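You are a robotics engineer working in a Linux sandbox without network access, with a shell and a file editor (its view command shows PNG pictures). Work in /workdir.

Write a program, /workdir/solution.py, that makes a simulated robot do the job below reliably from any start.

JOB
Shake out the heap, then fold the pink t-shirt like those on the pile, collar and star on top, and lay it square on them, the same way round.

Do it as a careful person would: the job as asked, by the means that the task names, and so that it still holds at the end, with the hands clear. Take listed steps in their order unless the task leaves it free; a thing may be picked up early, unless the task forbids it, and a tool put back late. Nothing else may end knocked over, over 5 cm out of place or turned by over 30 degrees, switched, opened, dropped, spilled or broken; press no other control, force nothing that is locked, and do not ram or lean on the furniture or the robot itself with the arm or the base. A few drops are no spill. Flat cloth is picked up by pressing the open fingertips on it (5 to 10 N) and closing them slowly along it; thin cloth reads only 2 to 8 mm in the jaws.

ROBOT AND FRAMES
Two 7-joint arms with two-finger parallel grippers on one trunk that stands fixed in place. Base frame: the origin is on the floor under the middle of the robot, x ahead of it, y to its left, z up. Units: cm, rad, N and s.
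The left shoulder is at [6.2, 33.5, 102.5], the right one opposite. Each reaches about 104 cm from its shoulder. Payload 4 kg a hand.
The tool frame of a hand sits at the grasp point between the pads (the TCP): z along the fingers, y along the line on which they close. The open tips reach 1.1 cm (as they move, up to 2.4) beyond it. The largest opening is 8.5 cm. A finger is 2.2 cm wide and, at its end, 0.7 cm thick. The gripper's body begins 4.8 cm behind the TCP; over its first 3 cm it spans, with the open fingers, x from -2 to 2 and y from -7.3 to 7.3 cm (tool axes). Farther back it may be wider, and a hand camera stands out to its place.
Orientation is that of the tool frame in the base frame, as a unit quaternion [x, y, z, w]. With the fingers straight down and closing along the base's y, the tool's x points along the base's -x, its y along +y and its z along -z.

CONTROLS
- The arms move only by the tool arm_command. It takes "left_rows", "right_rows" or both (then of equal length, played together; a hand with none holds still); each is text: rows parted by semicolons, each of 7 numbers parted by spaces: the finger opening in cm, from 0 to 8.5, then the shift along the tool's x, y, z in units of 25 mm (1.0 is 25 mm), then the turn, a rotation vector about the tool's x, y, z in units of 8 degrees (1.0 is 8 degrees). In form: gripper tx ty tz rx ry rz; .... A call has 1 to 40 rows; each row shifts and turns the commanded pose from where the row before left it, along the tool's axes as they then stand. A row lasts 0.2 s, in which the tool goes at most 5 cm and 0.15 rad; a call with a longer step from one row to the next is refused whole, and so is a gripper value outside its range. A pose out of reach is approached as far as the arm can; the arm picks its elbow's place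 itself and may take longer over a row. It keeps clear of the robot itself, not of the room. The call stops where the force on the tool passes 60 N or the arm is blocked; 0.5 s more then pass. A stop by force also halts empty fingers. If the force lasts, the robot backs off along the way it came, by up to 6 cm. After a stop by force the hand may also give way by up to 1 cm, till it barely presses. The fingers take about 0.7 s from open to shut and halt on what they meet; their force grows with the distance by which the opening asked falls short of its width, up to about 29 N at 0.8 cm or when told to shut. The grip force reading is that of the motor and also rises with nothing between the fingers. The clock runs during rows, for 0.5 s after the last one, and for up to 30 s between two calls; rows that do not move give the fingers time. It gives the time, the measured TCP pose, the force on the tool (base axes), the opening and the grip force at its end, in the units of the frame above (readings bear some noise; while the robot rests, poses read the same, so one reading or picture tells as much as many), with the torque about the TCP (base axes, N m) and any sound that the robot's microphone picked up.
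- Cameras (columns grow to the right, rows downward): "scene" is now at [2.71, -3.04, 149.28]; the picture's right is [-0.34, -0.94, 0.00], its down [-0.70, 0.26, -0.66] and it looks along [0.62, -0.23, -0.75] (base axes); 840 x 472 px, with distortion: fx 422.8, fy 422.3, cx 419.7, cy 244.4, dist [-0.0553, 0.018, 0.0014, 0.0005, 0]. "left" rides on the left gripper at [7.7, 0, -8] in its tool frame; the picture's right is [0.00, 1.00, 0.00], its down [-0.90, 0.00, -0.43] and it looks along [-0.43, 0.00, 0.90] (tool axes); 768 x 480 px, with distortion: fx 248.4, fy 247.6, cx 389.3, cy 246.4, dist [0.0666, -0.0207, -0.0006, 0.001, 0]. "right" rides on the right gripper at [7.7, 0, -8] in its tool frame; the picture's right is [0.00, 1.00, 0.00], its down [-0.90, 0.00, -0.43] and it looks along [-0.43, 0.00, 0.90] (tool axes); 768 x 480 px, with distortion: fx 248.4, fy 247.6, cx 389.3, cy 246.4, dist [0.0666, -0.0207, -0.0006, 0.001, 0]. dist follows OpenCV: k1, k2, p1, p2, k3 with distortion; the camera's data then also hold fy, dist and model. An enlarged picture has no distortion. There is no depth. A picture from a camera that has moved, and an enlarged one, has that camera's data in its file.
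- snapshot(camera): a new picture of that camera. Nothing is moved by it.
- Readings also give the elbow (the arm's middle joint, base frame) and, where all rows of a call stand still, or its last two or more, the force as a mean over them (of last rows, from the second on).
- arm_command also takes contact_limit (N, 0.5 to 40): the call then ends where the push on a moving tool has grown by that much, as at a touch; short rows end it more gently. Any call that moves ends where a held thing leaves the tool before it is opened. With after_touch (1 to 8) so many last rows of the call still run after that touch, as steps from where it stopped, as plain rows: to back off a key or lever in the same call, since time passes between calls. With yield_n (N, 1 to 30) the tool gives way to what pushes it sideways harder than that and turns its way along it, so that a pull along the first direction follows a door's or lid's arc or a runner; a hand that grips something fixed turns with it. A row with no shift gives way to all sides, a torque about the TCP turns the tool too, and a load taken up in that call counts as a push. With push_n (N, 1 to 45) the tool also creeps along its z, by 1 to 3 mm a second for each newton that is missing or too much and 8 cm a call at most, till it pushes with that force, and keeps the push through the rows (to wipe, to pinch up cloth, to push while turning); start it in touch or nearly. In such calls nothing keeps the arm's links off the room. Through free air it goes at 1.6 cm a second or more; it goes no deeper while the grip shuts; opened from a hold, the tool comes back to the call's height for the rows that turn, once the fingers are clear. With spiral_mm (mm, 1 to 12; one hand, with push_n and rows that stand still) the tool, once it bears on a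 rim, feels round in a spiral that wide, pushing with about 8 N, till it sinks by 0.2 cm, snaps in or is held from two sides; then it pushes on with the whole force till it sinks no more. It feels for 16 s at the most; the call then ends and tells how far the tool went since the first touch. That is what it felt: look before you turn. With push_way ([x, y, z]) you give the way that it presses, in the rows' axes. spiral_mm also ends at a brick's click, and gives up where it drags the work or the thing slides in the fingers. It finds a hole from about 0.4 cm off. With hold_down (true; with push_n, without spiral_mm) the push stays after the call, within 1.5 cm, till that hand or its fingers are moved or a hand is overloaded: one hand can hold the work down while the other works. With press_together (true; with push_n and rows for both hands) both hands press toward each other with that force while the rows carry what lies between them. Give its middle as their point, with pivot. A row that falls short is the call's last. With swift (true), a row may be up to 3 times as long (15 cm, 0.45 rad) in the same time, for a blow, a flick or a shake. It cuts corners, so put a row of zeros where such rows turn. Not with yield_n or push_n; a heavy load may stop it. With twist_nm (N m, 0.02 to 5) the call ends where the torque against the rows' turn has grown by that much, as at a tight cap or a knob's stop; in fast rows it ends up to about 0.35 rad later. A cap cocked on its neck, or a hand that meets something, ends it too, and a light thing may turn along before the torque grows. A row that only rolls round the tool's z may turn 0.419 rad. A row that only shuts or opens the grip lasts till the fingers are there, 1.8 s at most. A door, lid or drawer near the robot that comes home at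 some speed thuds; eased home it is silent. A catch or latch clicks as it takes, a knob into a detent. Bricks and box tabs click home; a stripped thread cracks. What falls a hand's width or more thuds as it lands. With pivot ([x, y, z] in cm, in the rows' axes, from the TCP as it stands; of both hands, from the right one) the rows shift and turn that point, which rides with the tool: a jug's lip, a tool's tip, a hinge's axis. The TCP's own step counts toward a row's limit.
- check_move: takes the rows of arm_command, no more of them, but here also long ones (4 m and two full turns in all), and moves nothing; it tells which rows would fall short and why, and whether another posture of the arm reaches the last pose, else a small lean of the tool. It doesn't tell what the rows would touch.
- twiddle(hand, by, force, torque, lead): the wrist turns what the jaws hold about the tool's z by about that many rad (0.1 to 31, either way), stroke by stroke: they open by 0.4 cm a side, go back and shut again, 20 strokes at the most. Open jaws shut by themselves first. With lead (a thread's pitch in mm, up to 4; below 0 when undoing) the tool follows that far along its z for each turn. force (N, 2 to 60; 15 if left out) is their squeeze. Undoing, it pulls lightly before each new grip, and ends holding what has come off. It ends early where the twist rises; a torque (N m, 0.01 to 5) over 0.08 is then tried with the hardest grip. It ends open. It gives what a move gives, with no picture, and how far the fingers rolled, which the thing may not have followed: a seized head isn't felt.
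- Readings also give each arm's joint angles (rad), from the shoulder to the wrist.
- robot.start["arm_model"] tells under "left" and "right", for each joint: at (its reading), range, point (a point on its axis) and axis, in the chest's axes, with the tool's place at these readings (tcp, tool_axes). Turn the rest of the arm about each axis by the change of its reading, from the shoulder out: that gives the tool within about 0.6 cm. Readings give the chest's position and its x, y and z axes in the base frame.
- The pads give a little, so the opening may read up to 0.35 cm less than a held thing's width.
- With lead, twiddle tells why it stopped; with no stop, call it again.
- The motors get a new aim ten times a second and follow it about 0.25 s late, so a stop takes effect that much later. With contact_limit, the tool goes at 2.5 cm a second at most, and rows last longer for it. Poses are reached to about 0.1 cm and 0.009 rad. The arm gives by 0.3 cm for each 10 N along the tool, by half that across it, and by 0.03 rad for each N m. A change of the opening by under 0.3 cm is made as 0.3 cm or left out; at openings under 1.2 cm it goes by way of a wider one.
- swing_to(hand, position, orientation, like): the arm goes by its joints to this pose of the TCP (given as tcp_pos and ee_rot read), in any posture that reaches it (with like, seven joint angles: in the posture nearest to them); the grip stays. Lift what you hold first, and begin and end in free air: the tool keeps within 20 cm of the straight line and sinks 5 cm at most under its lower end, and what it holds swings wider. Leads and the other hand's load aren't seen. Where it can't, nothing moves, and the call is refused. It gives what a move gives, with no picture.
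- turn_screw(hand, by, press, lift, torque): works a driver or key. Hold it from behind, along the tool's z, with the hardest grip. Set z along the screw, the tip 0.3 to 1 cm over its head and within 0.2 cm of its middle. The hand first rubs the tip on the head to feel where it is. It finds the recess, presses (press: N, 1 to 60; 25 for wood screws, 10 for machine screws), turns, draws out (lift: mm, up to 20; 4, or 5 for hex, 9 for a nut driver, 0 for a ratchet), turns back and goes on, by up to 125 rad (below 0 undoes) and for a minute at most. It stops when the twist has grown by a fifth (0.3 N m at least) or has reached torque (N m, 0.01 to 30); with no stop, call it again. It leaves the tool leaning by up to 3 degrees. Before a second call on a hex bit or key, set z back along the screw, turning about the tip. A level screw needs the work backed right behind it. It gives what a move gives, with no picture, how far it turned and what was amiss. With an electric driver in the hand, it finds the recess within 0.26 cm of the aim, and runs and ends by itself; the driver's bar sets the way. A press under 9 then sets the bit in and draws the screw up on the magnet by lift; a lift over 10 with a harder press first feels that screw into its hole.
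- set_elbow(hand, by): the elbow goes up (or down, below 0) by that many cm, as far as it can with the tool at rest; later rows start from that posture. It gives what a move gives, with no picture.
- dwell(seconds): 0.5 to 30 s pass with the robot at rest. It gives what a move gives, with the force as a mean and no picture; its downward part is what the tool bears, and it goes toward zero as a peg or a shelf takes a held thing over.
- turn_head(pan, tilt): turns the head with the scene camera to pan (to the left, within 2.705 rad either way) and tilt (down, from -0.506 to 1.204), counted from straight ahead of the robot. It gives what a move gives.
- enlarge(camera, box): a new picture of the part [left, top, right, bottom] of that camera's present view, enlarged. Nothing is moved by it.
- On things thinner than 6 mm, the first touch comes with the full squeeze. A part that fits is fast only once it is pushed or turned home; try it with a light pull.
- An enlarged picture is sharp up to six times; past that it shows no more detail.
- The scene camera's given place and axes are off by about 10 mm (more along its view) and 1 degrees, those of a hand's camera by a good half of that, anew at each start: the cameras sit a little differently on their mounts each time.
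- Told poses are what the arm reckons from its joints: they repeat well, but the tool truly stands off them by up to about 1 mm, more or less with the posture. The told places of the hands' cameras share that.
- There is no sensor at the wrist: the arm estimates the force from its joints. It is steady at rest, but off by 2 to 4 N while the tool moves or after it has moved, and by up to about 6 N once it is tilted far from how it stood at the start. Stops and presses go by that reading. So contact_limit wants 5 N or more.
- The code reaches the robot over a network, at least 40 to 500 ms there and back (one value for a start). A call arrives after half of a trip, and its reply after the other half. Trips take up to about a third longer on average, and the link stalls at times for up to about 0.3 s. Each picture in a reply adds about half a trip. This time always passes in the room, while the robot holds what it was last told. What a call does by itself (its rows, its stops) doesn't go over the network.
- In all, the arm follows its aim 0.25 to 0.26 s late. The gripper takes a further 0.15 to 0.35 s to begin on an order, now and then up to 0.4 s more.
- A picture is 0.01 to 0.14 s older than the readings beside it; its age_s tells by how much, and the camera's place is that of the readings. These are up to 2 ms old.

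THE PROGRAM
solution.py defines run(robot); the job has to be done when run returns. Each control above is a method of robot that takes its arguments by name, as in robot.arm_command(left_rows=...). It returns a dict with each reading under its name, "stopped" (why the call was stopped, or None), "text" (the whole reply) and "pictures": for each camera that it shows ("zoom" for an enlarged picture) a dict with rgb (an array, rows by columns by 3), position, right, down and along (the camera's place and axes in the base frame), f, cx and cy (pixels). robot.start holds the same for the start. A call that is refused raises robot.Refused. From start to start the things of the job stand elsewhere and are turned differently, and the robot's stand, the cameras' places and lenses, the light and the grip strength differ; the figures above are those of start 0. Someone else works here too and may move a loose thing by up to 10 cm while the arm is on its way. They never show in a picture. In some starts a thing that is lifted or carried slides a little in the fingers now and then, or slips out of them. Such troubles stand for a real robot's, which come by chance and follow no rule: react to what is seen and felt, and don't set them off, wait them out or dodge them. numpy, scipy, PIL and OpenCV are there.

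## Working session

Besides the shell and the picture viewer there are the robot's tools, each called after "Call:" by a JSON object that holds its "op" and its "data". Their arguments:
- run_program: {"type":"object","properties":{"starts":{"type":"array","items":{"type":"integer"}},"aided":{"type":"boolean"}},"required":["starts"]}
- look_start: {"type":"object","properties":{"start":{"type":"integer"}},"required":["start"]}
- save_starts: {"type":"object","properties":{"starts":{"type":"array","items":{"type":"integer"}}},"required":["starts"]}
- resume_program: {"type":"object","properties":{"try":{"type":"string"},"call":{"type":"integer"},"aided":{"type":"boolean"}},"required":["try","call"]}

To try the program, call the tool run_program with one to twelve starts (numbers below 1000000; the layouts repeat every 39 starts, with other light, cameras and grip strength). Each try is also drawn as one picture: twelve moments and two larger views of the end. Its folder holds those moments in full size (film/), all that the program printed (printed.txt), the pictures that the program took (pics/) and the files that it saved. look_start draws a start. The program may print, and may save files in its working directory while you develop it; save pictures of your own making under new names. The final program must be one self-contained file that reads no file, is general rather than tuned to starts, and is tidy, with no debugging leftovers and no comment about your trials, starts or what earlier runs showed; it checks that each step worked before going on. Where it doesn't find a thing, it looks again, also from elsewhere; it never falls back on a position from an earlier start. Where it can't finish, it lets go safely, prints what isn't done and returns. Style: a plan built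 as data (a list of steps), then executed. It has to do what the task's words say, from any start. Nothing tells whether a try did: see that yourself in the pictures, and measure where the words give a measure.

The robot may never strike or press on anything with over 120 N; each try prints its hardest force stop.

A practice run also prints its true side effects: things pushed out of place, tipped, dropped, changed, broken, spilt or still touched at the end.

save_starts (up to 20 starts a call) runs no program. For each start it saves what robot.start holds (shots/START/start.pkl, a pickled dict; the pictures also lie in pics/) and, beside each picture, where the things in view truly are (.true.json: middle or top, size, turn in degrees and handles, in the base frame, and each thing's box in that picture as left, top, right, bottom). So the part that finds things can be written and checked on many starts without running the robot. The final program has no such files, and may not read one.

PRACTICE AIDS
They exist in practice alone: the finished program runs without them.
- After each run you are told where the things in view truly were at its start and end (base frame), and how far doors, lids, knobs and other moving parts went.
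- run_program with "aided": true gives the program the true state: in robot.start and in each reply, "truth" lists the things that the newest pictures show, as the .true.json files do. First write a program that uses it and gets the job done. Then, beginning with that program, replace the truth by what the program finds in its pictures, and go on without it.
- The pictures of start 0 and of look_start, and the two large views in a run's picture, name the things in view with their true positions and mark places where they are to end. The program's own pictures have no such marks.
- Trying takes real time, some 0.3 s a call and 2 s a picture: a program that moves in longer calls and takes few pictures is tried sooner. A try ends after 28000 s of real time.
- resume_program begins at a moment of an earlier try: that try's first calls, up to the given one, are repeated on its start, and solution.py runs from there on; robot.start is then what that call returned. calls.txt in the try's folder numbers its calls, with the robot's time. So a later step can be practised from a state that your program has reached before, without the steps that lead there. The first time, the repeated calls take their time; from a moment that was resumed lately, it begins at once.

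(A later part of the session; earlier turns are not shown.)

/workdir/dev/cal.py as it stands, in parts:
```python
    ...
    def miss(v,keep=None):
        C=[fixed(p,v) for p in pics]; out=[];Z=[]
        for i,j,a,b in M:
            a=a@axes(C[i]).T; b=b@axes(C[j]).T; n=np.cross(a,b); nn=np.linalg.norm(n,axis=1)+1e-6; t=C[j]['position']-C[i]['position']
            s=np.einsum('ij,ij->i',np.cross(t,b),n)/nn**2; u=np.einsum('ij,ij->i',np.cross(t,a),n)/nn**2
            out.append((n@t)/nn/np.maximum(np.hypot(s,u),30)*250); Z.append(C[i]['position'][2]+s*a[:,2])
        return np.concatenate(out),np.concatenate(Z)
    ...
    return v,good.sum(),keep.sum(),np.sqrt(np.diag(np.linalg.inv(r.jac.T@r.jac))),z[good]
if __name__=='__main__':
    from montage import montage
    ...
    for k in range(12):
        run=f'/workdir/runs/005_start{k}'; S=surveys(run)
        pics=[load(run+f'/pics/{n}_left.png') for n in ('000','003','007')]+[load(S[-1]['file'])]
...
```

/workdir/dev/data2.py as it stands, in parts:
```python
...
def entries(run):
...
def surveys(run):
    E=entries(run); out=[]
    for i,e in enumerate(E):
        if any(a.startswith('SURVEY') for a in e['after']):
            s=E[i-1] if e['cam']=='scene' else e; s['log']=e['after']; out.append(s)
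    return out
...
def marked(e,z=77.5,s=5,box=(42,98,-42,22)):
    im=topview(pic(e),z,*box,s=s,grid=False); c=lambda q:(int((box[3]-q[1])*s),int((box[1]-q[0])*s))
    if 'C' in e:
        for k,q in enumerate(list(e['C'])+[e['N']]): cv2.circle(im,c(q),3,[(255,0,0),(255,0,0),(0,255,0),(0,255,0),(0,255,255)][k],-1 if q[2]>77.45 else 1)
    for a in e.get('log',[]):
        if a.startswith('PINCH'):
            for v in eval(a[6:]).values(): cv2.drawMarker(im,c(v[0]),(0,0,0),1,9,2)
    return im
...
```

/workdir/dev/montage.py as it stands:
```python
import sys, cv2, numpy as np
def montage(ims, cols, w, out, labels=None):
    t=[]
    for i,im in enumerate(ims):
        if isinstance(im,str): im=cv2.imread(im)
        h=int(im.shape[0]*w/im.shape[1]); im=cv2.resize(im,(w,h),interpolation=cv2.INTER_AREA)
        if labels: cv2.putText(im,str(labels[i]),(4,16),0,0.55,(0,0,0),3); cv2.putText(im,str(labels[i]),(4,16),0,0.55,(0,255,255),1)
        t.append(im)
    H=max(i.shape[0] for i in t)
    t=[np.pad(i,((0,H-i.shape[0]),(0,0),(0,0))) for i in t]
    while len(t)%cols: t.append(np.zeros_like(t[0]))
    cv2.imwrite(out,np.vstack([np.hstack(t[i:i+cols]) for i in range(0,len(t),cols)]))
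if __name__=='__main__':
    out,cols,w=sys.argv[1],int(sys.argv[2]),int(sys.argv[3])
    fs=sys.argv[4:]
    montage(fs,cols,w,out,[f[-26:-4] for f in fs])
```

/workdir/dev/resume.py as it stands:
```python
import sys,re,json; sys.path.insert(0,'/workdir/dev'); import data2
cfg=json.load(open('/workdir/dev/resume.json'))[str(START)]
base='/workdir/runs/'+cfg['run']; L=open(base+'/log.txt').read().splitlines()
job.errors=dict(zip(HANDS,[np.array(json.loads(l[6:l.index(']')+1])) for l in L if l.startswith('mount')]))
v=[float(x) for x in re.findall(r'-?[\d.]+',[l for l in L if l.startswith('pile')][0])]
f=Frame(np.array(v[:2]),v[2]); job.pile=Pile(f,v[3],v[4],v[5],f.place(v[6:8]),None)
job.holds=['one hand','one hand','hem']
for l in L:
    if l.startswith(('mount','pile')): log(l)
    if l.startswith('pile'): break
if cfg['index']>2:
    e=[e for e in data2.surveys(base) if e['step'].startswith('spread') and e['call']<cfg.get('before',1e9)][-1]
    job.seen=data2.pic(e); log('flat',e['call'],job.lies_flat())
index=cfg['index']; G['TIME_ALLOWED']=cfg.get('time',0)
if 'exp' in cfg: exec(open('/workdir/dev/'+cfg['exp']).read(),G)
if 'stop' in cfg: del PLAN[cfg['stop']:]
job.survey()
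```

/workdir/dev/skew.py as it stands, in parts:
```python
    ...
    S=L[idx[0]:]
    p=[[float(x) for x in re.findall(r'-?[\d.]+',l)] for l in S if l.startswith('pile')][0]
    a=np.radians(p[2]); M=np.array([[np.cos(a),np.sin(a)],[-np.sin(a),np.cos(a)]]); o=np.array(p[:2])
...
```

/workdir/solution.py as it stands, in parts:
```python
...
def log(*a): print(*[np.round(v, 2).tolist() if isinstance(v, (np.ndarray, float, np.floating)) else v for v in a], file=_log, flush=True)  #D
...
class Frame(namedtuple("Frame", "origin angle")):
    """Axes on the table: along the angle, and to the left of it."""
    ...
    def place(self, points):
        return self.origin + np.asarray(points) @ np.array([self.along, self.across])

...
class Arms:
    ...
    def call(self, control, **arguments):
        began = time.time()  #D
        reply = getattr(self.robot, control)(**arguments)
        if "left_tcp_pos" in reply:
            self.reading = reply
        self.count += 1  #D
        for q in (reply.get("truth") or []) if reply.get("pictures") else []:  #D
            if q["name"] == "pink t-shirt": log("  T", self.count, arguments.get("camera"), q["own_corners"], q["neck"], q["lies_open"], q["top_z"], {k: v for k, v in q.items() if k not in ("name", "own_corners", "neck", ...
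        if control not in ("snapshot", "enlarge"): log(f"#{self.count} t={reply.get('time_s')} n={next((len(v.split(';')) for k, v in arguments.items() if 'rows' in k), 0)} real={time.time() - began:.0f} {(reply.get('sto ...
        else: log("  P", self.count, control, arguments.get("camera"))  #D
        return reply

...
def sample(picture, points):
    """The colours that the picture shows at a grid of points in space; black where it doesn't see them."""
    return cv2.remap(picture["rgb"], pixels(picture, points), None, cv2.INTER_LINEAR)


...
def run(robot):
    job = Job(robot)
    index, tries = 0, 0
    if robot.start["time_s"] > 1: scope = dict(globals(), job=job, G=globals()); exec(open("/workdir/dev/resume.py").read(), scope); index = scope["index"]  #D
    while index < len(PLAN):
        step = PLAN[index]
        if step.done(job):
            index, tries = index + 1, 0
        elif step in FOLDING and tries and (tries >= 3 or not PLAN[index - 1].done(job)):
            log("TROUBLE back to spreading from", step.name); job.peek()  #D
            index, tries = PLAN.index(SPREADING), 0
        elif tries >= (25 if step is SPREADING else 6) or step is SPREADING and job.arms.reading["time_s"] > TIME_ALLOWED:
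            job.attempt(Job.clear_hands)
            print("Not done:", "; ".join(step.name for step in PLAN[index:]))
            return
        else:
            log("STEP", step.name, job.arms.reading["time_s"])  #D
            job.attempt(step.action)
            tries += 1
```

View /workdir/view/fin.png

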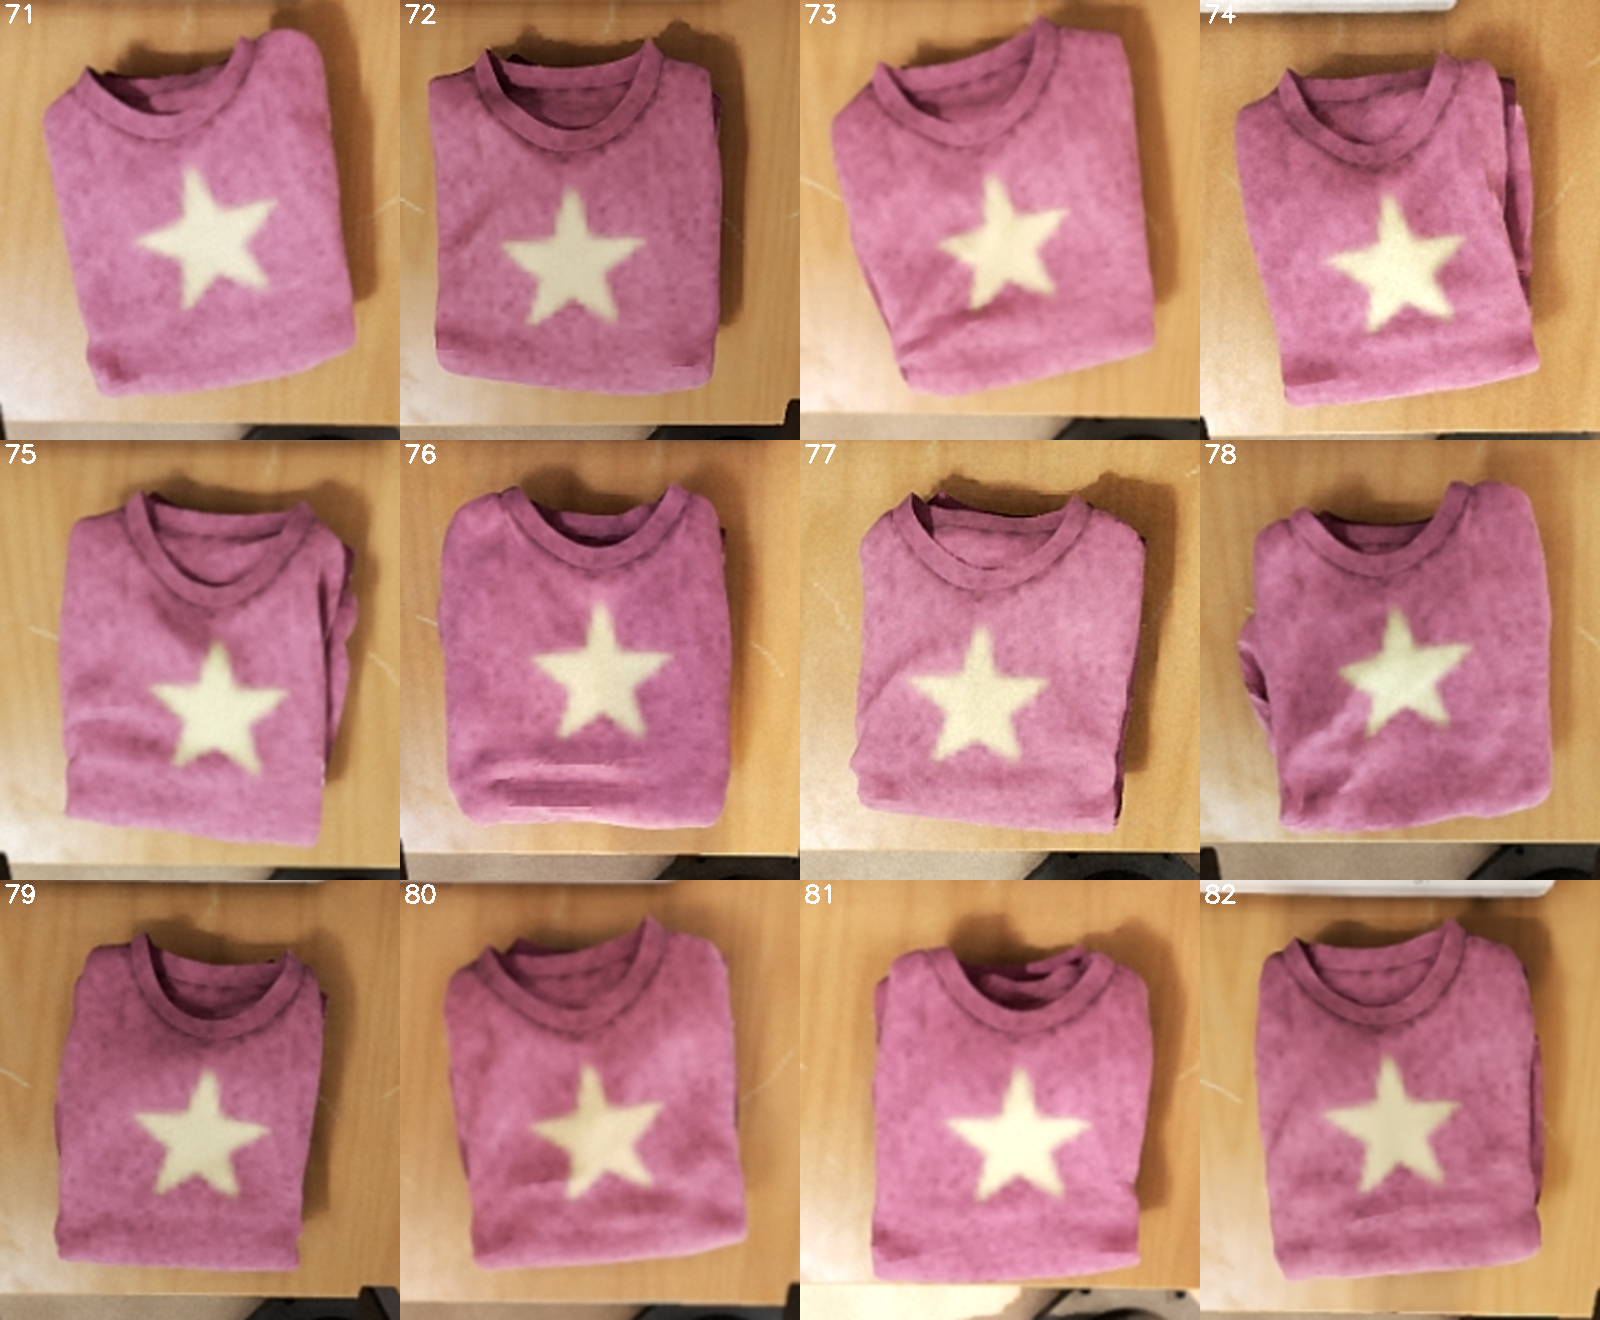

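```bash
cd /workdir; for r in 024_start90 024_start91 024_start93 024_start84 024_start92 023_start71 023_start74 023_start80; do echo "== $r"; awk '/STEP lay it/{p=1} p' runs/$r/log.txt | grep -v "^  P" | cut -c1-260 | head -9; done
```

```text
== 024_start90
STEP lay it on the pile 216.7
#89 t=218.3 n=3 real=2  l:[63.26, 14.51, 108.97] g8.51 F[-0.9, -1.4, -1.3] q[1.342, -0.148] r:[49.71, -45.11, 111.52] g8.51 F[-0.5, 0.5, 0.8] q[1.19, 0.677]
#91 t=219.7 n=3 real=1  l:[63.34, 28.54, 108.99] g8.51 F[-0.4, -1.6, -0.3] q[1.281, 0.117] r:[49.72, -45.06, 111.52] g8.51 F[-0.9, -0.6, 0.8] q[1.192, 0.677]
pile [66.66, 28.47] 7.75 21.9 18.5 80.74 star [-2.71, 0.17] 37.31
PINCH {'left': ([65.3, -0.5], [0.0, -0.37, -0.93], 90), 'right': ([65.4, -12.5], [-0.0, 0.54, -0.84], -90)}
#93 t=225.7 n=18 real=64  l:[65.64, 0.5, 80.33] g0.87 F[3.2, -1.5, 5.6] q[1.152, -1.403] r:[65.52, -13.62, 80.37] g0.95 F[4.6, 2.5, 9.2] q[1.047, -1.121]
#94 t=230.9 n=23 real=94  l:[75.68, 36.68, 104.19] g0.81 F[-1.5, -1.6, -1.1] q[1.297, -1.012] r:[76.3, 22.49, 103.84] g0.84 F[0.0, 3.7, 2.8] q[0.77, -1.531]
#95 t=239.4 n=32 real=79  l:[63.46, 14.48, 109.05] g8.51 F[-1.2, -1.3, -1.2] q[1.353, -0.173] r:[49.65, -45.14, 111.46] g8.51 F[-0.1, 1.4, 1.7] q[1.19, 0.707]
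#97 t=240.8 n=3 real=1  l:[63.43, 28.59, 109.12] g8.51 F[0.1, -1.5, -1.8] q[1.293, 0.113] r:[49.69, -45.09, 111.5] g8.51 F[0.3, 0.5, 2.5] q[1.192, 0.705]
== 024_start91
STEP lay it on the pile 223.6
#88 t=224.9 n=3 real=2  l:[62.71, 9.39, 109.02] g8.49 F[-0.2, 1.5, -1.4] q[1.374, -0.333] r:[49.68, -45.19, 111.38] g8.53 F[-0.8, 0.0, -0.6] q[1.22, 0.871]
#90 t=226.2 n=3 real=2  l:[62.61, 23.37, 109.08] g8.49 F[0.0, 0.6, -1.7] q[1.278, -0.079] r:[49.66, -45.2, 111.36] g8.53 F[0.2, 0.7, -1.2] q[1.22, 0.873]
pile [66.14, 23.43] 5.52 21.6 18.3 80.78 star [-2.68, 0.12] 38.5
PINCH {'left': ([63.9, -3.4], [0.08, -0.52, -0.85], 98), 'right': ([65.6, -15.3], [-0.03, 0.21, -0.98], -82)}
#92 t=232.3 n=17 real=63  l:[64.03, -2.23, 80.35] g0.78 F[3.1, 0.5, 7.1] q[0.894, -1.346] r:[66.03, -15.67, 80.32] g0.81 F[3.6, 0.8, 7.5] q[1.155, -1.204]
#93 t=238.2 n=23 real=105  l:[75.18, 31.68, 103.53] g0.71 F[-0.6, 0.5, -1.2] q[1.276, -0.949] r:[75.3, 17.73, 103.59] g0.78 F[0.1, 0.7, -0.2] q[0.902, -1.904]
#94 t=247.0 n=32 real=87  l:[62.93, 9.45, 109.01] g8.53 F[-1.3, 1.1, -0.7] q[1.381, -0.332] r:[49.55, -45.25, 111.34] g8.49 F[-0.3, 1.4, 0.2] q[1.218, 0.333]
#96 t=248.3 n=3 real=1  l:[62.82, 23.54, 109.1] g8.53 F[-0.7, 0.4, -1.1] q[1.279, -0.077] r:[49.64, -45.18, 111.33] g8.49 F[-0.2, 0.4, -0.2] q[1.22, 0.332]
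== 024_start93
STEP lay it on the pile 248.1
#90 t=249.9 n=3 real=2  l:[63.64, 10.92, 108.91] g8.53 F[1.2, 1.2, -0.1] q[1.37, -0.309] r:[49.56, -45.26, 111.67] g8.53 F[1.1, -0.7, -0.1] q[1.206, 0.808]
#92 t=251.4 n=3 real=2  l:[63.66, 24.87, 109.0] g8.53 F[2.1, 0.1, 1.5] q[1.279, -0.054] r:[49.58, -45.22, 111.67] g8.53 F[1.5, -0.1, -0.5] q[1.206, 0.806]
pile [67.03, 24.61] 6.89 21.7 18.2 80.36 star [-2.81, 0.22] 42.56
PINCH {'left': ([64.0, -3.0], [0.05, -0.53, -0.85], 95), 'right': ([65.1, -14.9], [-0.02, 0.21, -0.98], -85)}
#94 t=257.3 n=17 real=49  l:[64.23, -1.34, 80.34] g0.76 F[2.7, -0.7, 9.0] q[0.934, -1.325] r:[65.49, -15.77, 80.43] g0.97 F[4.0, -0.2, 9.9] q[1.194, -1.196]
#95 t=262.4 n=22 real=81  l:[75.66, 33.22, 102.85] g0.71 F[0.9, 0.1, -0.4] q[1.211, -0.892] r:[75.92, 18.83, 102.08] g0.92 F[1.9, 1.4, -1.0] q[0.824, -1.812]
#96 t=271.4 n=32 real=109  l:[63.82, 10.86, 108.6] g8.53 F[0.6, 0.4, 0.5] q[1.367, -0.318] r:[49.6, -45.31, 111.64] g8.53 F[0.6, 0.9, -0.9] q[1.187, 0.579]
#98 t=273.1 n=3 real=2  l:[63.88, 24.95, 108.74] g8.53 F[-0.4, -0.5, -1.0] q[1.283, -0.045] r:[49.63, -45.26, 111.64] g8.53 F[0.2, 0.9, -1.1] q[1.187, 0.578]
== 024_start84
STEP lay it on the pile 265.1
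#93 t=266.9 n=3 real=2  l:[62.64, 11.25, 108.78] g8.48 F[1.1, 0.0, -0.9] q[1.342, -0.312] r:[49.54, -45.14, 111.49] g8.51 F[1.5, -0.4, 1.1] q[1.199, 0.798]
#95 t=268.7 n=3 real=2  l:[62.61, 25.2, 108.84] g8.48 F[1.5, -0.5, -1.5] q[1.258, -0.051] r:[49.54, -45.16, 111.47] g8.51 F[0.7, -0.4, 0.9] q[1.199, 0.799]
pile [66.12, 25.28] -1.46 21.9 18.4 80.44 star [-2.58, 0.31] 40.38
PINCH {'left': ([65.2, -1.0], [0.02, -0.37, -0.93], 93), 'right': ([65.9, -13.0], [-0.03, 0.54, -0.84], -87)}
#97 t=274.4 n=18 real=64  l:[65.67, 0.01, 80.41] g0.8 F[3.1, -0.9, 5.0] q[1.051, -1.524] r:[66.3, -14.42, 80.35] g0.77 F[3.3, -0.1, 10.8] q[1.192, -1.028]
#98 t=279.5 n=22 real=76  l:[76.76, 32.11, 103.82] g0.77 F[0.1, -1.5, -2.0] q[1.471, -1.159] r:[75.67, 17.62, 103.45] g0.67 F[4.5, -0.2, 2.3] q[0.93, -1.696]
#99 t=288.0 n=32 real=75  l:[62.95, 11.38, 108.86] g8.51 F[0.9, -0.8, -0.7] q[1.339, -0.312] r:[49.52, -45.25, 111.47] g8.51 F[2.8, 0.2, 0.4] q[1.183, 0.529]
#101 t=289.6 n=3 real=1  l:[62.94, 25.49, 108.91] g8.51 F[0.9, -1.1, -1.6] q[1.257, -0.049] r:[49.54, -45.17, 111.47] g8.51 F[1.8, 0.0, 0.7] q[1.185, 0.525]
== 024_start92
STEP lay it on the pile 229.9
#86 t=231.4 n=3 real=2  l:[63.49, 18.14, 108.56] g8.53 F[-1.0, -0.8, -0.1] q[1.318, -0.086] r:[49.79, -45.36, 111.37] g8.53 F[-0.1, -0.2, 0.5] q[1.189, 0.75]
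#88 t=232.8 n=3 real=2  l:[63.38, 32.16, 108.64] g8.53 F[-0.7, -0.4, 0.6] q[1.279, 0.187] r:[49.77, -45.39, 111.38] g8.53 F[1.0, -0.1, 1.4] q[1.189, 0.752]
pile [66.84, 32.09] 3.88 21.6 18.5 80.4 star [-2.66, 0.12] 37.12
PINCH {'left': ([66.2, 1.8], [0.01, -0.37, -0.93], 91), 'right': ([66.4, -10.2], [-0.01, 0.54, -0.84], -89)}
#90 t=238.3 n=18 real=52  l:[66.43, 2.94, 80.34] g0.81 F[3.0, -1.3, 8.9] q[1.171, -1.388] r:[66.97, -11.86, 80.29] g0.68 F[0.6, -2.7, 9.8] q[1.126, -1.11]
#91 t=243.4 n=23 real=83  l:[75.86, 39.87, 103.93] g0.75 F[-0.4, -0.3, -0.6] q[1.365, -0.908] r:[75.99, 25.08, 103.23] g0.65 F[-0.9, -1.9, 1.5] q[0.7, -1.602]
#92 t=252.3 n=32 real=83  l:[63.49, 18.23, 108.73] g8.48 F[-1.2, -0.4, 0.9] q[1.321, -0.089] r:[49.72, -45.43, 111.36] g8.53 F[-0.9, -0.9, 1.4] q[1.19, 0.764]
#94 t=253.7 n=3 real=1  l:[63.43, 32.24, 108.81] g8.48 F[-0.8, 1.4, 0.2] q[1.283, 0.183] r:[49.72, -45.4, 111.36] g8.53 F[1.1, -1.4, 0.1] q[1.192, 0.763]
== 023_start71
STEP lay it on the pile 260.8
#95 t=262.4 n=3 real=2  l:[63.79, 15.72, 109.05] g8.51 F[0.6, 2.0, 0.5] q[1.36, -0.105] r:[49.6, -45.12, 111.54] g8.51 F[-1.3, 3.0, -1.0] q[1.183, 0.52]
#97 t=264.0 n=3 real=2  l:[63.72, 29.68, 109.17] g8.51 F[0.3, 1.0, -0.4] q[1.307, 0.171] r:[49.61, -45.16, 111.51] g8.51 F[-0.4, 2.2, -1.0] q[1.183, 0.52]
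pile [67.24, 29.24] 9.76 21.6 18.5 80.76 star [-2.74, 0.18] 41.06
PINCH {'left': ([66.0, 1.3], [-0.01, -0.37, -0.93], 89), 'right': ([65.8, -10.7], [0.01, 0.54, -0.84], -91)}
#99 t=270.6 n=18 real=61  l:[66.33, 2.78, 80.46] g0.95 F[2.3, 1.4, 8.3] q[1.215, -1.351] r:[66.29, -12.34, 80.3] g0.92 F[3.7, 0.4, 6.6] q[0.984, -1.196]
#100 t=275.8 n=23 real=65  l:[74.9, 38.47, 104.35] g0.79 F[-0.7, 0.3, 0.1] q[1.257, -0.942] r:[76.92, 23.41, 103.62] g0.88 F[1.4, 3.2, -0.8] q[0.651, -1.463]
#101 t=285.2 n=32 real=75  l:[64.01, 15.62, 109.13] g8.51 F[0.3, -0.6, -1.3] q[1.363, -0.112] r:[49.62, -45.19, 111.52] g8.48 F[1.9, 2.3, 1.0] q[1.178, 0.686]
#103 t=287.4 n=3 real=2  l:[63.87, 29.62, 109.19] g8.51 F[1.5, -1.1, -0.1] q[1.304, 0.15] r:[49.56, -45.3, 111.47] g8.48 F[2.4, 2.7, 1.0] q[1.178, 0.688]
== 023_start74
STEP lay it on the pile 213.6
#86 t=215.1 n=3 real=2  l:[63.91, 12.86, 108.97] g8.53 F[0.7, -0.2, -0.3] q[1.388, -0.159] r:[49.68, -45.25, 111.27] g8.53 F[-0.3, 0.6, 0.1] q[1.19, 0.833]
#88 t=216.7 n=3 real=2  l:[63.86, 26.78, 109.04] g8.53 F[-0.4, 0.4, 0.9] q[1.312, 0.101] r:[49.67, -45.25, 111.27] g8.53 F[-0.7, 0.4, -0.4] q[1.192, 0.833]
pile [67.13, 26.55] 6.23 21.8 18.4 80.53 star [-2.64, 0.13] 38.25
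PINCH {'left': ([65.6, -1.7], [0.01, -0.37, -0.93], 92), 'right': ([66.0, -13.7], [-0.02, 0.54, -0.84], -88)}
#90 t=222.2 n=18 real=73  l:[65.87, -0.64, 80.37] g0.71 F[3.2, -1.1, 6.9] q[1.154, -1.442] r:[66.69, -15.15, 80.28] g0.68 F[2.4, -1.1, 5.6] q[1.168, -1.033]
#91 t=227.4 n=23 real=113  l:[75.83, 35.06, 103.67] g0.68 F[-1.0, -0.7, -1.8] q[1.339, -1.019] r:[76.64, 20.34, 103.38] g0.65 F[-1.0, -0.6, -0.4] q[0.803, -1.487]
#92 t=235.9 n=32 real=86  l:[63.91, 12.72, 108.85] g8.49 F[-1.6, -1.5, 0.7] q[1.377, -0.176] r:[49.63, -45.35, 111.28] g8.53 F[-1.5, 0.0, -0.6] q[1.169, 0.578]
#94 t=237.4 n=3 real=2  l:[63.88, 26.69, 108.87] g8.49 F[0.1, -1.0, 0.6] q[1.306, 0.105] r:[49.63, -45.35, 111.25] g8.53 F[0.5, -0.2, -0.5] q[1.169, 0.576]
== 023_start80
STEP lay it on the pile 249.2
#94 t=250.9 n=3 real=2  l:[63.76, 13.69, 109.09] g8.52 F[-1.0, 0.8, 0.8] q[1.379, -0.183] r:[49.56, -45.3, 111.52] g8.52 F[0.8, -0.4, -0.2] q[1.182, 0.684]
#96 t=252.3 n=3 real=1  l:[63.64, 27.68, 109.25] g8.52 F[-0.3, 0.0, 0.6] q[1.307, 0.075] r:[49.59, -45.24, 111.54] g8.52 F[1.5, 0.2, 1.3] q[1.182, 0.682]
pile [67.37, 27.73] 2.94 21.8 18.3 80.65 star [-2.7, 0.21] 38.69
PINCH {'left': ([64.8, -1.4], [0.02, -0.37, -0.93], 93), 'right': ([65.4, -13.4], [-0.03, 0.54, -0.84], -87)}
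#98 t=257.9 n=18 real=28  l:[64.97, 0.21, 80.33] g0.8 F[4.7, 0.5, 8.9] q[1.112, -1.457] r:[65.95, -15.22, 80.26] g0.83 F[4.2, 1.2, 9.0] q[1.096, -1.096]
#99 t=263.1 n=23 real=59  l:[76.07, 36.09, 104.03] g0.71 F[0.4, 0.4, -0.1] q[1.401, -1.044] r:[76.75, 20.74, 103.13] g0.77 F[1.5, 0.1, -0.7] q[0.817, -1.681]
#100 t=271.8 n=32 real=66  l:[64.02, 14.11, 108.95] g8.52 F[-0.9, 0.7, -0.3] q[1.372, -0.192] r:[49.54, -45.31, 111.55] g8.52 F[2.2, 0.5, -0.7] q[1.19, 0.525]
#102 t=273.4 n=3 real=1  l:[63.91, 28.04, 109.12] g8.52 F[0.1, 0.1, 0.7] q[1.311, 0.086] r:[49.52, -45.3, 111.51] g8.52 F[1.2, 0.6, -0.4] q[1.19, 0.525]
```

```bash
cd /workdir; cat > dev/hmap.py <<'E'
import sys,cv2,glob,re,numpy as np
sys.path.insert(0,'/workdir/dev'); import data2
from geo import load
from cal import fixed
import solution as S
from scipy import ndimage
def hmap(run):
    E=[e for e in data2.entries(run) if e['cam']=='left' and e['kind']=='snapshot'][-2:]
    P=[data2.pic(e) for e in E]
    L=[l for l in open(run+'/log.txt') if l.startswith('pile')]
    p=[float(x) for x in re.findall(r'-?[\d.]+',L[-2])]
    F=S.Frame(np.array(p[:2]),p[2]); c=0.125
    a,b=np.meshgrid(np.arange(14,-14,-c),np.arange(13,-13,-c),indexing='ij'); xy=F.place(np.dstack([a,b]))
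    zs=np.arange(80,88,0.1); cost=[]; cols=[]
    for z in zs:
        ims=[S.sample(q,np.dstack([xy,np.full(a.shape,z)])).astype(np.float32) for q in P]
        g=[np.log(im.mean(2)+5) for im in ims]; g=[cv2.GaussianBlur(x,(0,0),1)-cv2.GaussianBlur(x,(0,0),5) for x in g]
        B=lambda x: cv2.GaussianBlur(x,(0,0),5)
        cost.append(B(g[0]*g[1])/np.sqrt(B(g[0]**2)*B(g[1]**2)+1e-12)); cols.append(ims[1])
    cost=np.array(cost); cost=ndimage.gaussian_filter(cost,(1,2,2)); k=cost.argmax(0)
    col=np.take_along_axis(np.array(cols),k[None,...,None],0)[0]
    return zs[k],cost.max(0),col,a,b
if __name__=='__main__':
    ims=[]
    for run in sorted(sum((glob.glob('/workdir/runs/'+a+'*') for a in sys.argv[1:]),[]),key=lambda r:int(r.split('start')[-1])):
        h,q,col,a,b=hmap(run); h=h-81.2
        inner=(abs(a)<9)&(abs(b)<7.5)&(q>0.4)
        print(run[-2:],'inner pct 5/50/95/99',np.percentile(h[inner],[5,50,95,99]).round(1),'sd',h[inner].std().round(2),'valid',inner.sum()/((abs(a)<9)&(abs(b)<7.5)).sum())
        im=cv2.applyColorMap(np.uint8(np.clip(h/5,0,1)*255),cv2.COLORMAP_TURBO); im[q<0.35]=0
        im=np.hstack([np.uint8(col)[...,::-1],im]); cv2.putText(im,run.split('start')[-1],(4,22),0,.8,(255,255,255),2); ims.append(im)
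    while len(ims)%4: ims.append(np.zeros_like(ims[0]))
    cv2.imwrite('/workdir/view/hmap.png',np.vstack([np.hstack(ims[i:i+4]) for i in range(0,len(ims),4)]))
E
python dev/hmap.py 023 024
```

```text
71 inner pct 5/50/95/99 [2.3 3.  3.9 4. ] sd 0.52 valid 0.9997649409414116
72 inner pct 5/50/95/99 [1.8 2.9 3.9 4.1] sd 0.61 valid 1.0
73 inner pct 5/50/95/99 [1.5 2.6 3.3 3.5] sd 0.6 valid 1.0
74 inner pct 5/50/95/99 [1.6 2.9 3.7 3.9] sd 0.62 valid 0.9986484104131162
75 inner pct 5/50/95/99 [1.6 3.  3.9 4. ] sd 0.67 valid 1.0
76 inner pct 5/50/95/99 [1.8 2.5 3.  3.1] sd 0.49 valid 1.0
77 inner pct 5/50/95/99 [2.  2.7 3.3 3.5] sd 0.4 valid 1.0
78 inner pct 5/50/95/99 [1.7 2.6 3.5 3.7] sd 0.56 valid 1.0
79 inner pct 5/50/95/99 [1.5 2.7 3.9 4.1] sd 0.73 valid 0.9993535875888817
80 inner pct 5/50/95/99 [1.9 2.8 3.4 3.5] sd 0.48 valid 1.0
81 inner pct 5/50/95/99 [2.  2.9 4.  4.2] sd 0.74 valid 0.9994123523535289
82 inner pct 5/50/95/99 [1.1 2.3 3.  3.2] sd 0.58 valid 1.0
83 inner pct 5/50/95/99 [1.6 2.5 3.6 3.8] sd 0.63 valid 0.9930657577716401
84 inner pct 5/50/95/99 [1.8 2.5 3.4 3.5] sd 0.51 valid 1.0
85 inner pct 5/50/95/99 [1.7 2.8 3.6 3.7] sd 0.58 valid 1.0
86 inner pct 5/50/95/99 [2.1 2.9 3.6 3.7] sd 0.48 valid 1.0
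87 inner pct 5/50/95/99 [2.1 3.  3.7 3.8] sd 0.48 valid 1.0
88 inner pct 5/50/95/99 [1.3 2.4 3.2 3.3] sd 0.62 valid 1.0
89 inner pct 5/50/95/99 [1.5 3.  3.8 3.9] sd 0.71 valid 1.0
90 inner pct 5/50/95/99 [1.5 2.9 3.6 3.7] sd 0.63 valid 0.9987659399424106
91 inner pct 5/50/95/99 [1.6 2.7 3.6 3.8] sd 0.62 valid 1.0
92 inner pct 5/50/95/99 [1.5 2.3 3.2 3.3] sd 0.5 valid 1.0
93 inner pct 5/50/95/99 [2.  2.9 3.8 4. ] sd 0.58 valid 1.0
94 inner pct 5/50/95/99 [1.4 2.7 3.8 4. ] sd 0.73 valid 1.0
```

View /workdir/view/hmap.png

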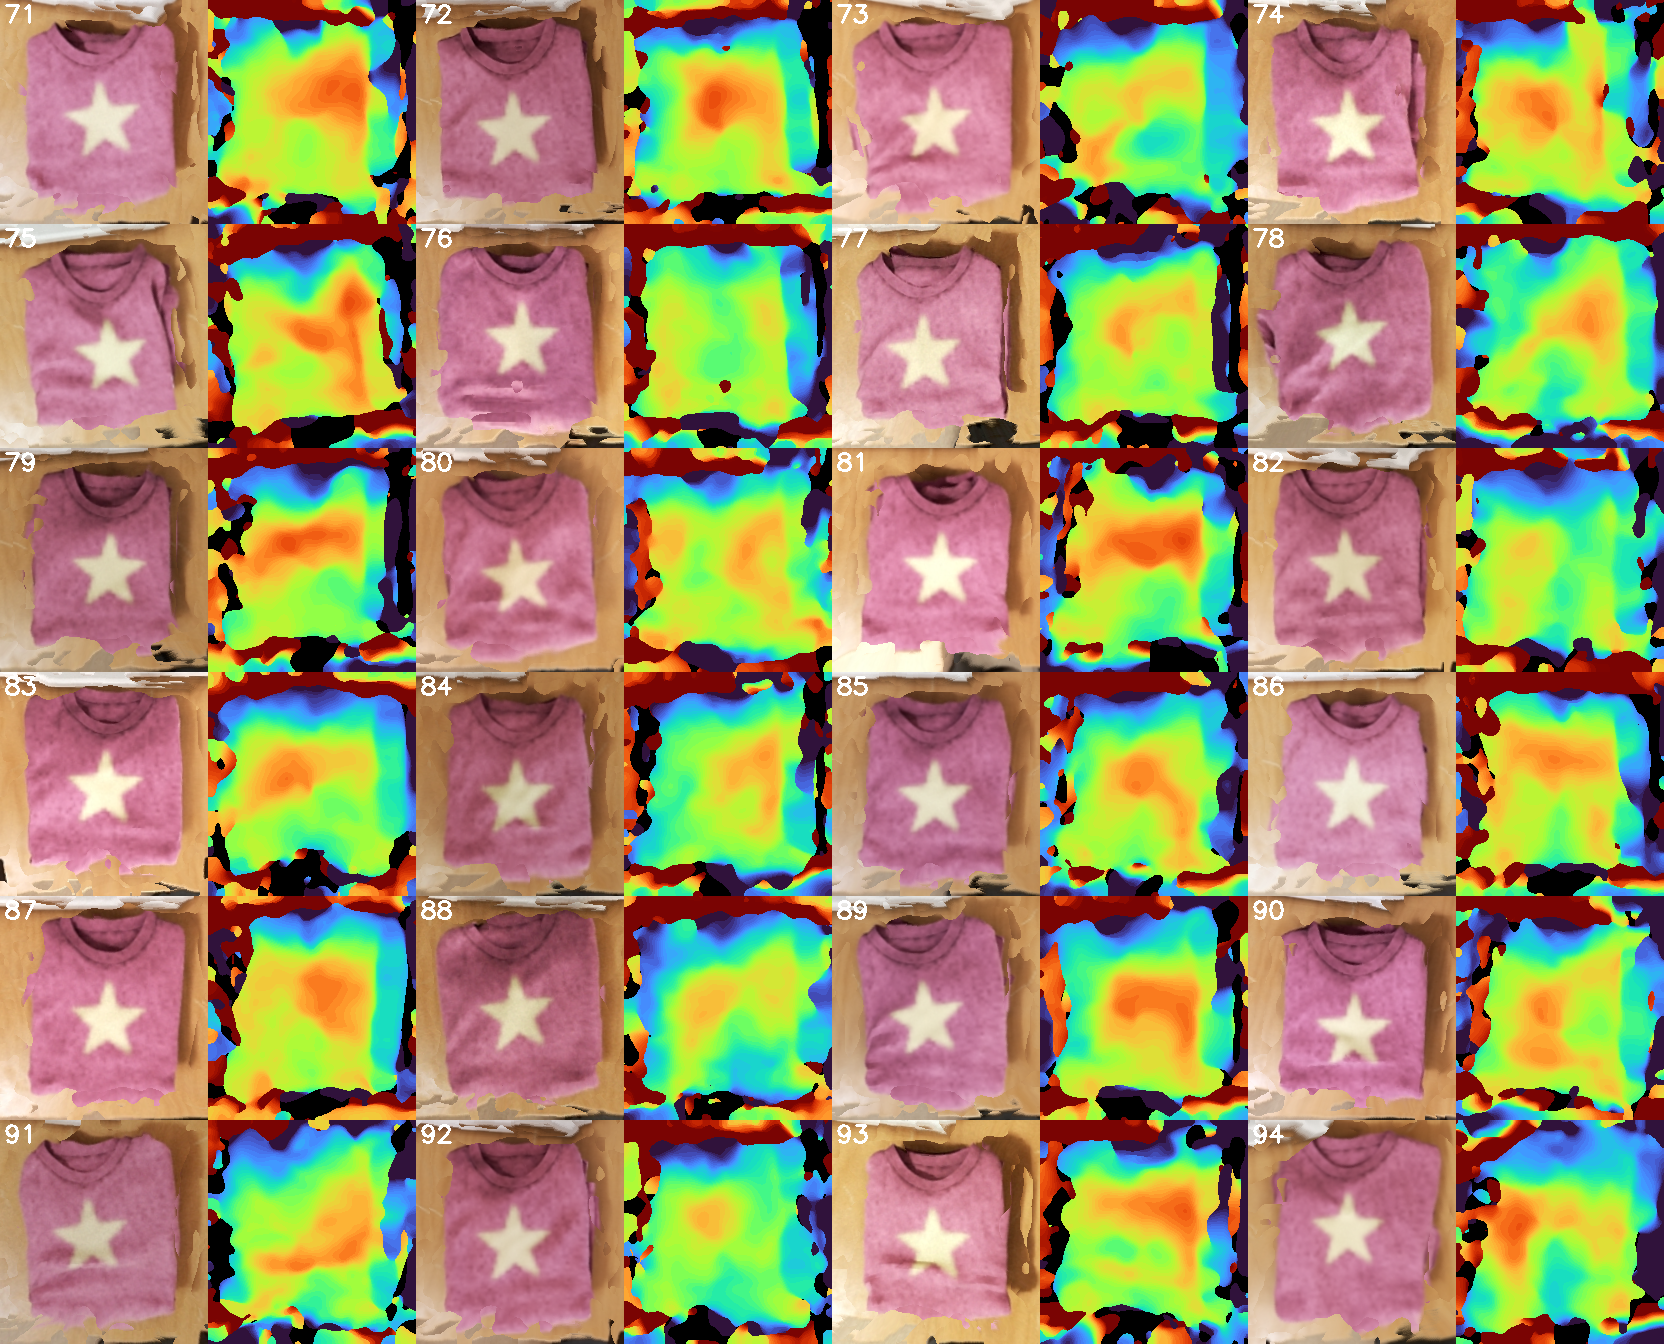

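```bash
cd /workdir; cat > dev/v_miss.py <<'E'
import sys,cv2,glob,numpy as np
sys.path.insert(0,'/workdir/dev'); import data2
from montage import montage
ims=[];lab=[]
for run in sorted(sum((glob.glob('/workdir/runs/'+a+'*') for a in sys.argv[1:]),[])):
    S=data2.surveys(run); E=data2.entries(run)
    for i,e in enumerate(S[:-1]):
        seg=[a for x in E if e['call']<=x['call']<S[i+1]['call'] for a in x['after']]
        if any(a.startswith('TROUBLE') and 'back to' not in a for a in seg):
            print(run[-11:],*[a[:200] for a in seg if a.startswith(('STEP','PINCH','#','TROUBLE'))][:6],sep='\n   ')
            for x in (e,S[i+1]): ims.append(data2.marked(x,s=8)); lab.append(run[-2:]+' '+str(x['call']))
montage(ims,4,450,'/workdir/view/miss.png',lab)
E
python dev/v_miss.py 023 024
```

```text
023_start72
   STEP spread it face down 96.3
   PINCH {'left': ([75.8, 11.7], [0.17, -0.01, -0.98], -3), 'right': ([80.8, -16.0], [0.33, 0.08, -0.94], 13)}
   #43 t=100.5 n=14 real=32  l:[75.53, 11.63, 79.79] g0.53 F[0.4, -1.6, 3.7] q[1.054, -0.204] r:[80.09, -16.34, 79.68] g0.35 F[-0.4, 3.1, 4.0] q[0.937, 0.461]
   #44 t=102.7 n=7 real=35  l:[62.99, 7.25, 125.74] g0.48 F[0.5, -0.1, -0.3] q[1.569, -0.136] r:[62.98, -14.66, 125.57] g0.24 F[-0.8, 1.6, 1.5] q[1.59, 0.222]
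   #45 t=105.1 n=5 real=29  l:[63.0, 11.46, 125.68] g0.53 F[0.8, -3.8, 0.7] q[1.604, -0.059] r:[63.0, -18.89, 125.56] g0.24 F[-0.2, 4.5, 2.1] q[1.625, 0.295]
   #46 t=107.7 n=6 real=24  l:[63.02, 11.19, 125.79] g0.48 F[-1.6, -1.7, 0.3] q[1.604, -0.07] r:[63.05, -18.53, 125.53] g0.24 F[-2.2, 3.8, -0.4] q[1.625, 0.284]
023_start72
   STEP spread it face down 117.2
   PINCH {'left': ([58.6, 10.3], [0.17, -0.03, -0.98], -9), 'right': ([58.0, -16.4], [0.16, 0.05, -0.98], 18)}
   #52 t=121.6 n=14 real=44  l:[58.37, 9.93, 79.83] g0.68 F[0.2, -1.6, 6.3] q[0.656, 0.091] r:[57.53, -16.29, 79.75] g0.73 F[-1.9, 2.9, 7.3] q[0.78, 0.745]
   #53 t=123.9 n=7 real=38  l:[63.06, 7.23, 125.5] g0.59 F[0.6, 0.1, -0.9] q[1.585, -0.042] r:[63.14, -14.35, 125.59] g0.64 F[-1.4, 1.5, 2.1] q[1.614, 0.225]
   #54 t=126.2 n=5 real=28 stopped in row 5 (left hand): the force on the tool changed by as much l:[63.1, 10.29, 125.54] g0.64 F[1.0, -2.4, 1.3] q[1.599, 0.017] r:[63.15, -17.33, 125.63] g0.68 F[-1.4, 3
   #55 t=128.7 n=6 real=26  l:[62.98, 9.72, 125.54] g0.59 F[-0.5, -2.0, 0.6] q[1.559, -0.016] r:[62.96, -17.1, 125.63] g0.68 F[-1.0, 4.0, 1.4] q[1.576, 0.272]
023_start80
   STEP fold the right side in 186.9
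   PINCH {'right': ([58.1, -21.4], [-0.0, 0.03, -1.0], 3)}
   #70 t=191.2 n=14 real=25  l:[49.4, 35.38, 111.72] g8.52 F[0.2, 0.6, 0.8] q[1.162, 0.579] r:[58.49, -22.2, 79.81] g0.09 F[1.0, -3.0, 11.8] q[0.836, -0.384]
   TROUBLE a hand has no cloth in it
   #72 t=195.9 n=12 real=27  l:[57.78, -3.55, 116.18] g8.52 F[-0.8, 0.3, 1.8] q[1.353, -0.417] r:[49.55, -45.35, 111.55] g8.52 F[0.5, 0.4, -0.6] q[1.192, 0.745]
024_start86
   STEP fold the left side in 164.3
   PINCH {'left': ([58.4, 12.2], [-0.0, -0.03, -1.0], -1)}
   #63 t=168.0 n=13 real=40  l:[58.55, 12.99, 79.78] g0.0 F[0.5, 3.1, 9.4] q[0.88, -0.229] r:[49.7, -45.35, 111.59] g8.51 F[-1.1, 0.4, 0.4] q[1.248, 0.934]
   TROUBLE a hand has no cloth in it
   #65 t=171.7 n=11 real=40  l:[57.62, -3.63, 116.3] g8.51 F[2.2, -1.5, 0.9] q[1.34, -0.414] r:[49.71, -45.34, 111.58] g8.51 F[-0.6, 0.2, -0.4] q[1.248, 0.934]
024_start88
   STEP turn the left corner in 230.5
   PINCH {'left': ([87.5, 9.9], [0.43, -0.1, -0.9], -8)}
   #81 t=234.5 n=14 real=16  l:[86.79, 11.02, 79.79] g0.0 F[0.5, -1.0, 1.8] q[0.836, -0.094] r:[49.65, -45.29, 111.54] g8.52 F[-0.6, -0.3, 0.3] q[1.196, 0.778]
   TROUBLE a hand has no cloth in it
   #83 t=238.8 n=12 real=16  l:[57.86, -3.7, 116.23] g8.52 F[-2.8, -1.1, -3.7] q[1.344, -0.398] r:[49.66, -45.27, 111.54] g8.52 F[0.0, -0.2, -1.2] q[1.194, 0.778]
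024_start88
   STEP fold the left side in 261.9
   PINCH {'left': ([58.1, 12.8], [0.0, -0.03, -1.0], 1)}
   #95 t=265.5 n=13 real=22  l:[58.56, 13.52, 79.73] g0.12 F[-1.8, 2.3, 9.7] q[0.876, -0.234] r:[49.59, -45.35, 111.51] g8.48 F[-0.6, -0.6, 0.7] q[1.206, 0.808]
   #96 t=267.5 n=6 real=18  l:[57.6, -3.23, 83.2] g0.09 F[-1.2, 0.5, 0.2] q[1.133, -0.522]
   TROUBLE a hand has no cloth in it
   #98 t=270.9 n=10 real=15  l:[57.79, -3.73, 116.26] g8.48 F[-2.7, 0.5, -1.6] q[1.335, -0.393] r:[49.6, -45.34, 111.5] g8.48 F[0.6, -0.9, 0.2] q[1.206, 0.808]
024_start94
   STEP fold the right side in 471.6
   PINCH {'right': ([59.5, -25.2], [-0.01, 0.03, -1.0], 9)}
   #165 t=476.1 n=14 real=14  l:[49.58, 35.4, 111.65] g8.51 F[-0.4, -0.3, 1.6] q[1.155, 0.599] r:[59.94, -26.18, 79.87] g0.0 F[-1.0, -2.8, 12.4] q[0.916, 0.382]
   TROUBLE a hand has no cloth in it
   #167 t=480.3 n=12 real=16  l:[57.56, -3.62, 116.54] g8.51 F[-0.6, -1.2, -0.1] q[1.353, -0.469] r:[49.61, -45.47, 111.64] g8.51 F[-1.0, 1.6, 1.1] q[1.241, 0.939]
```

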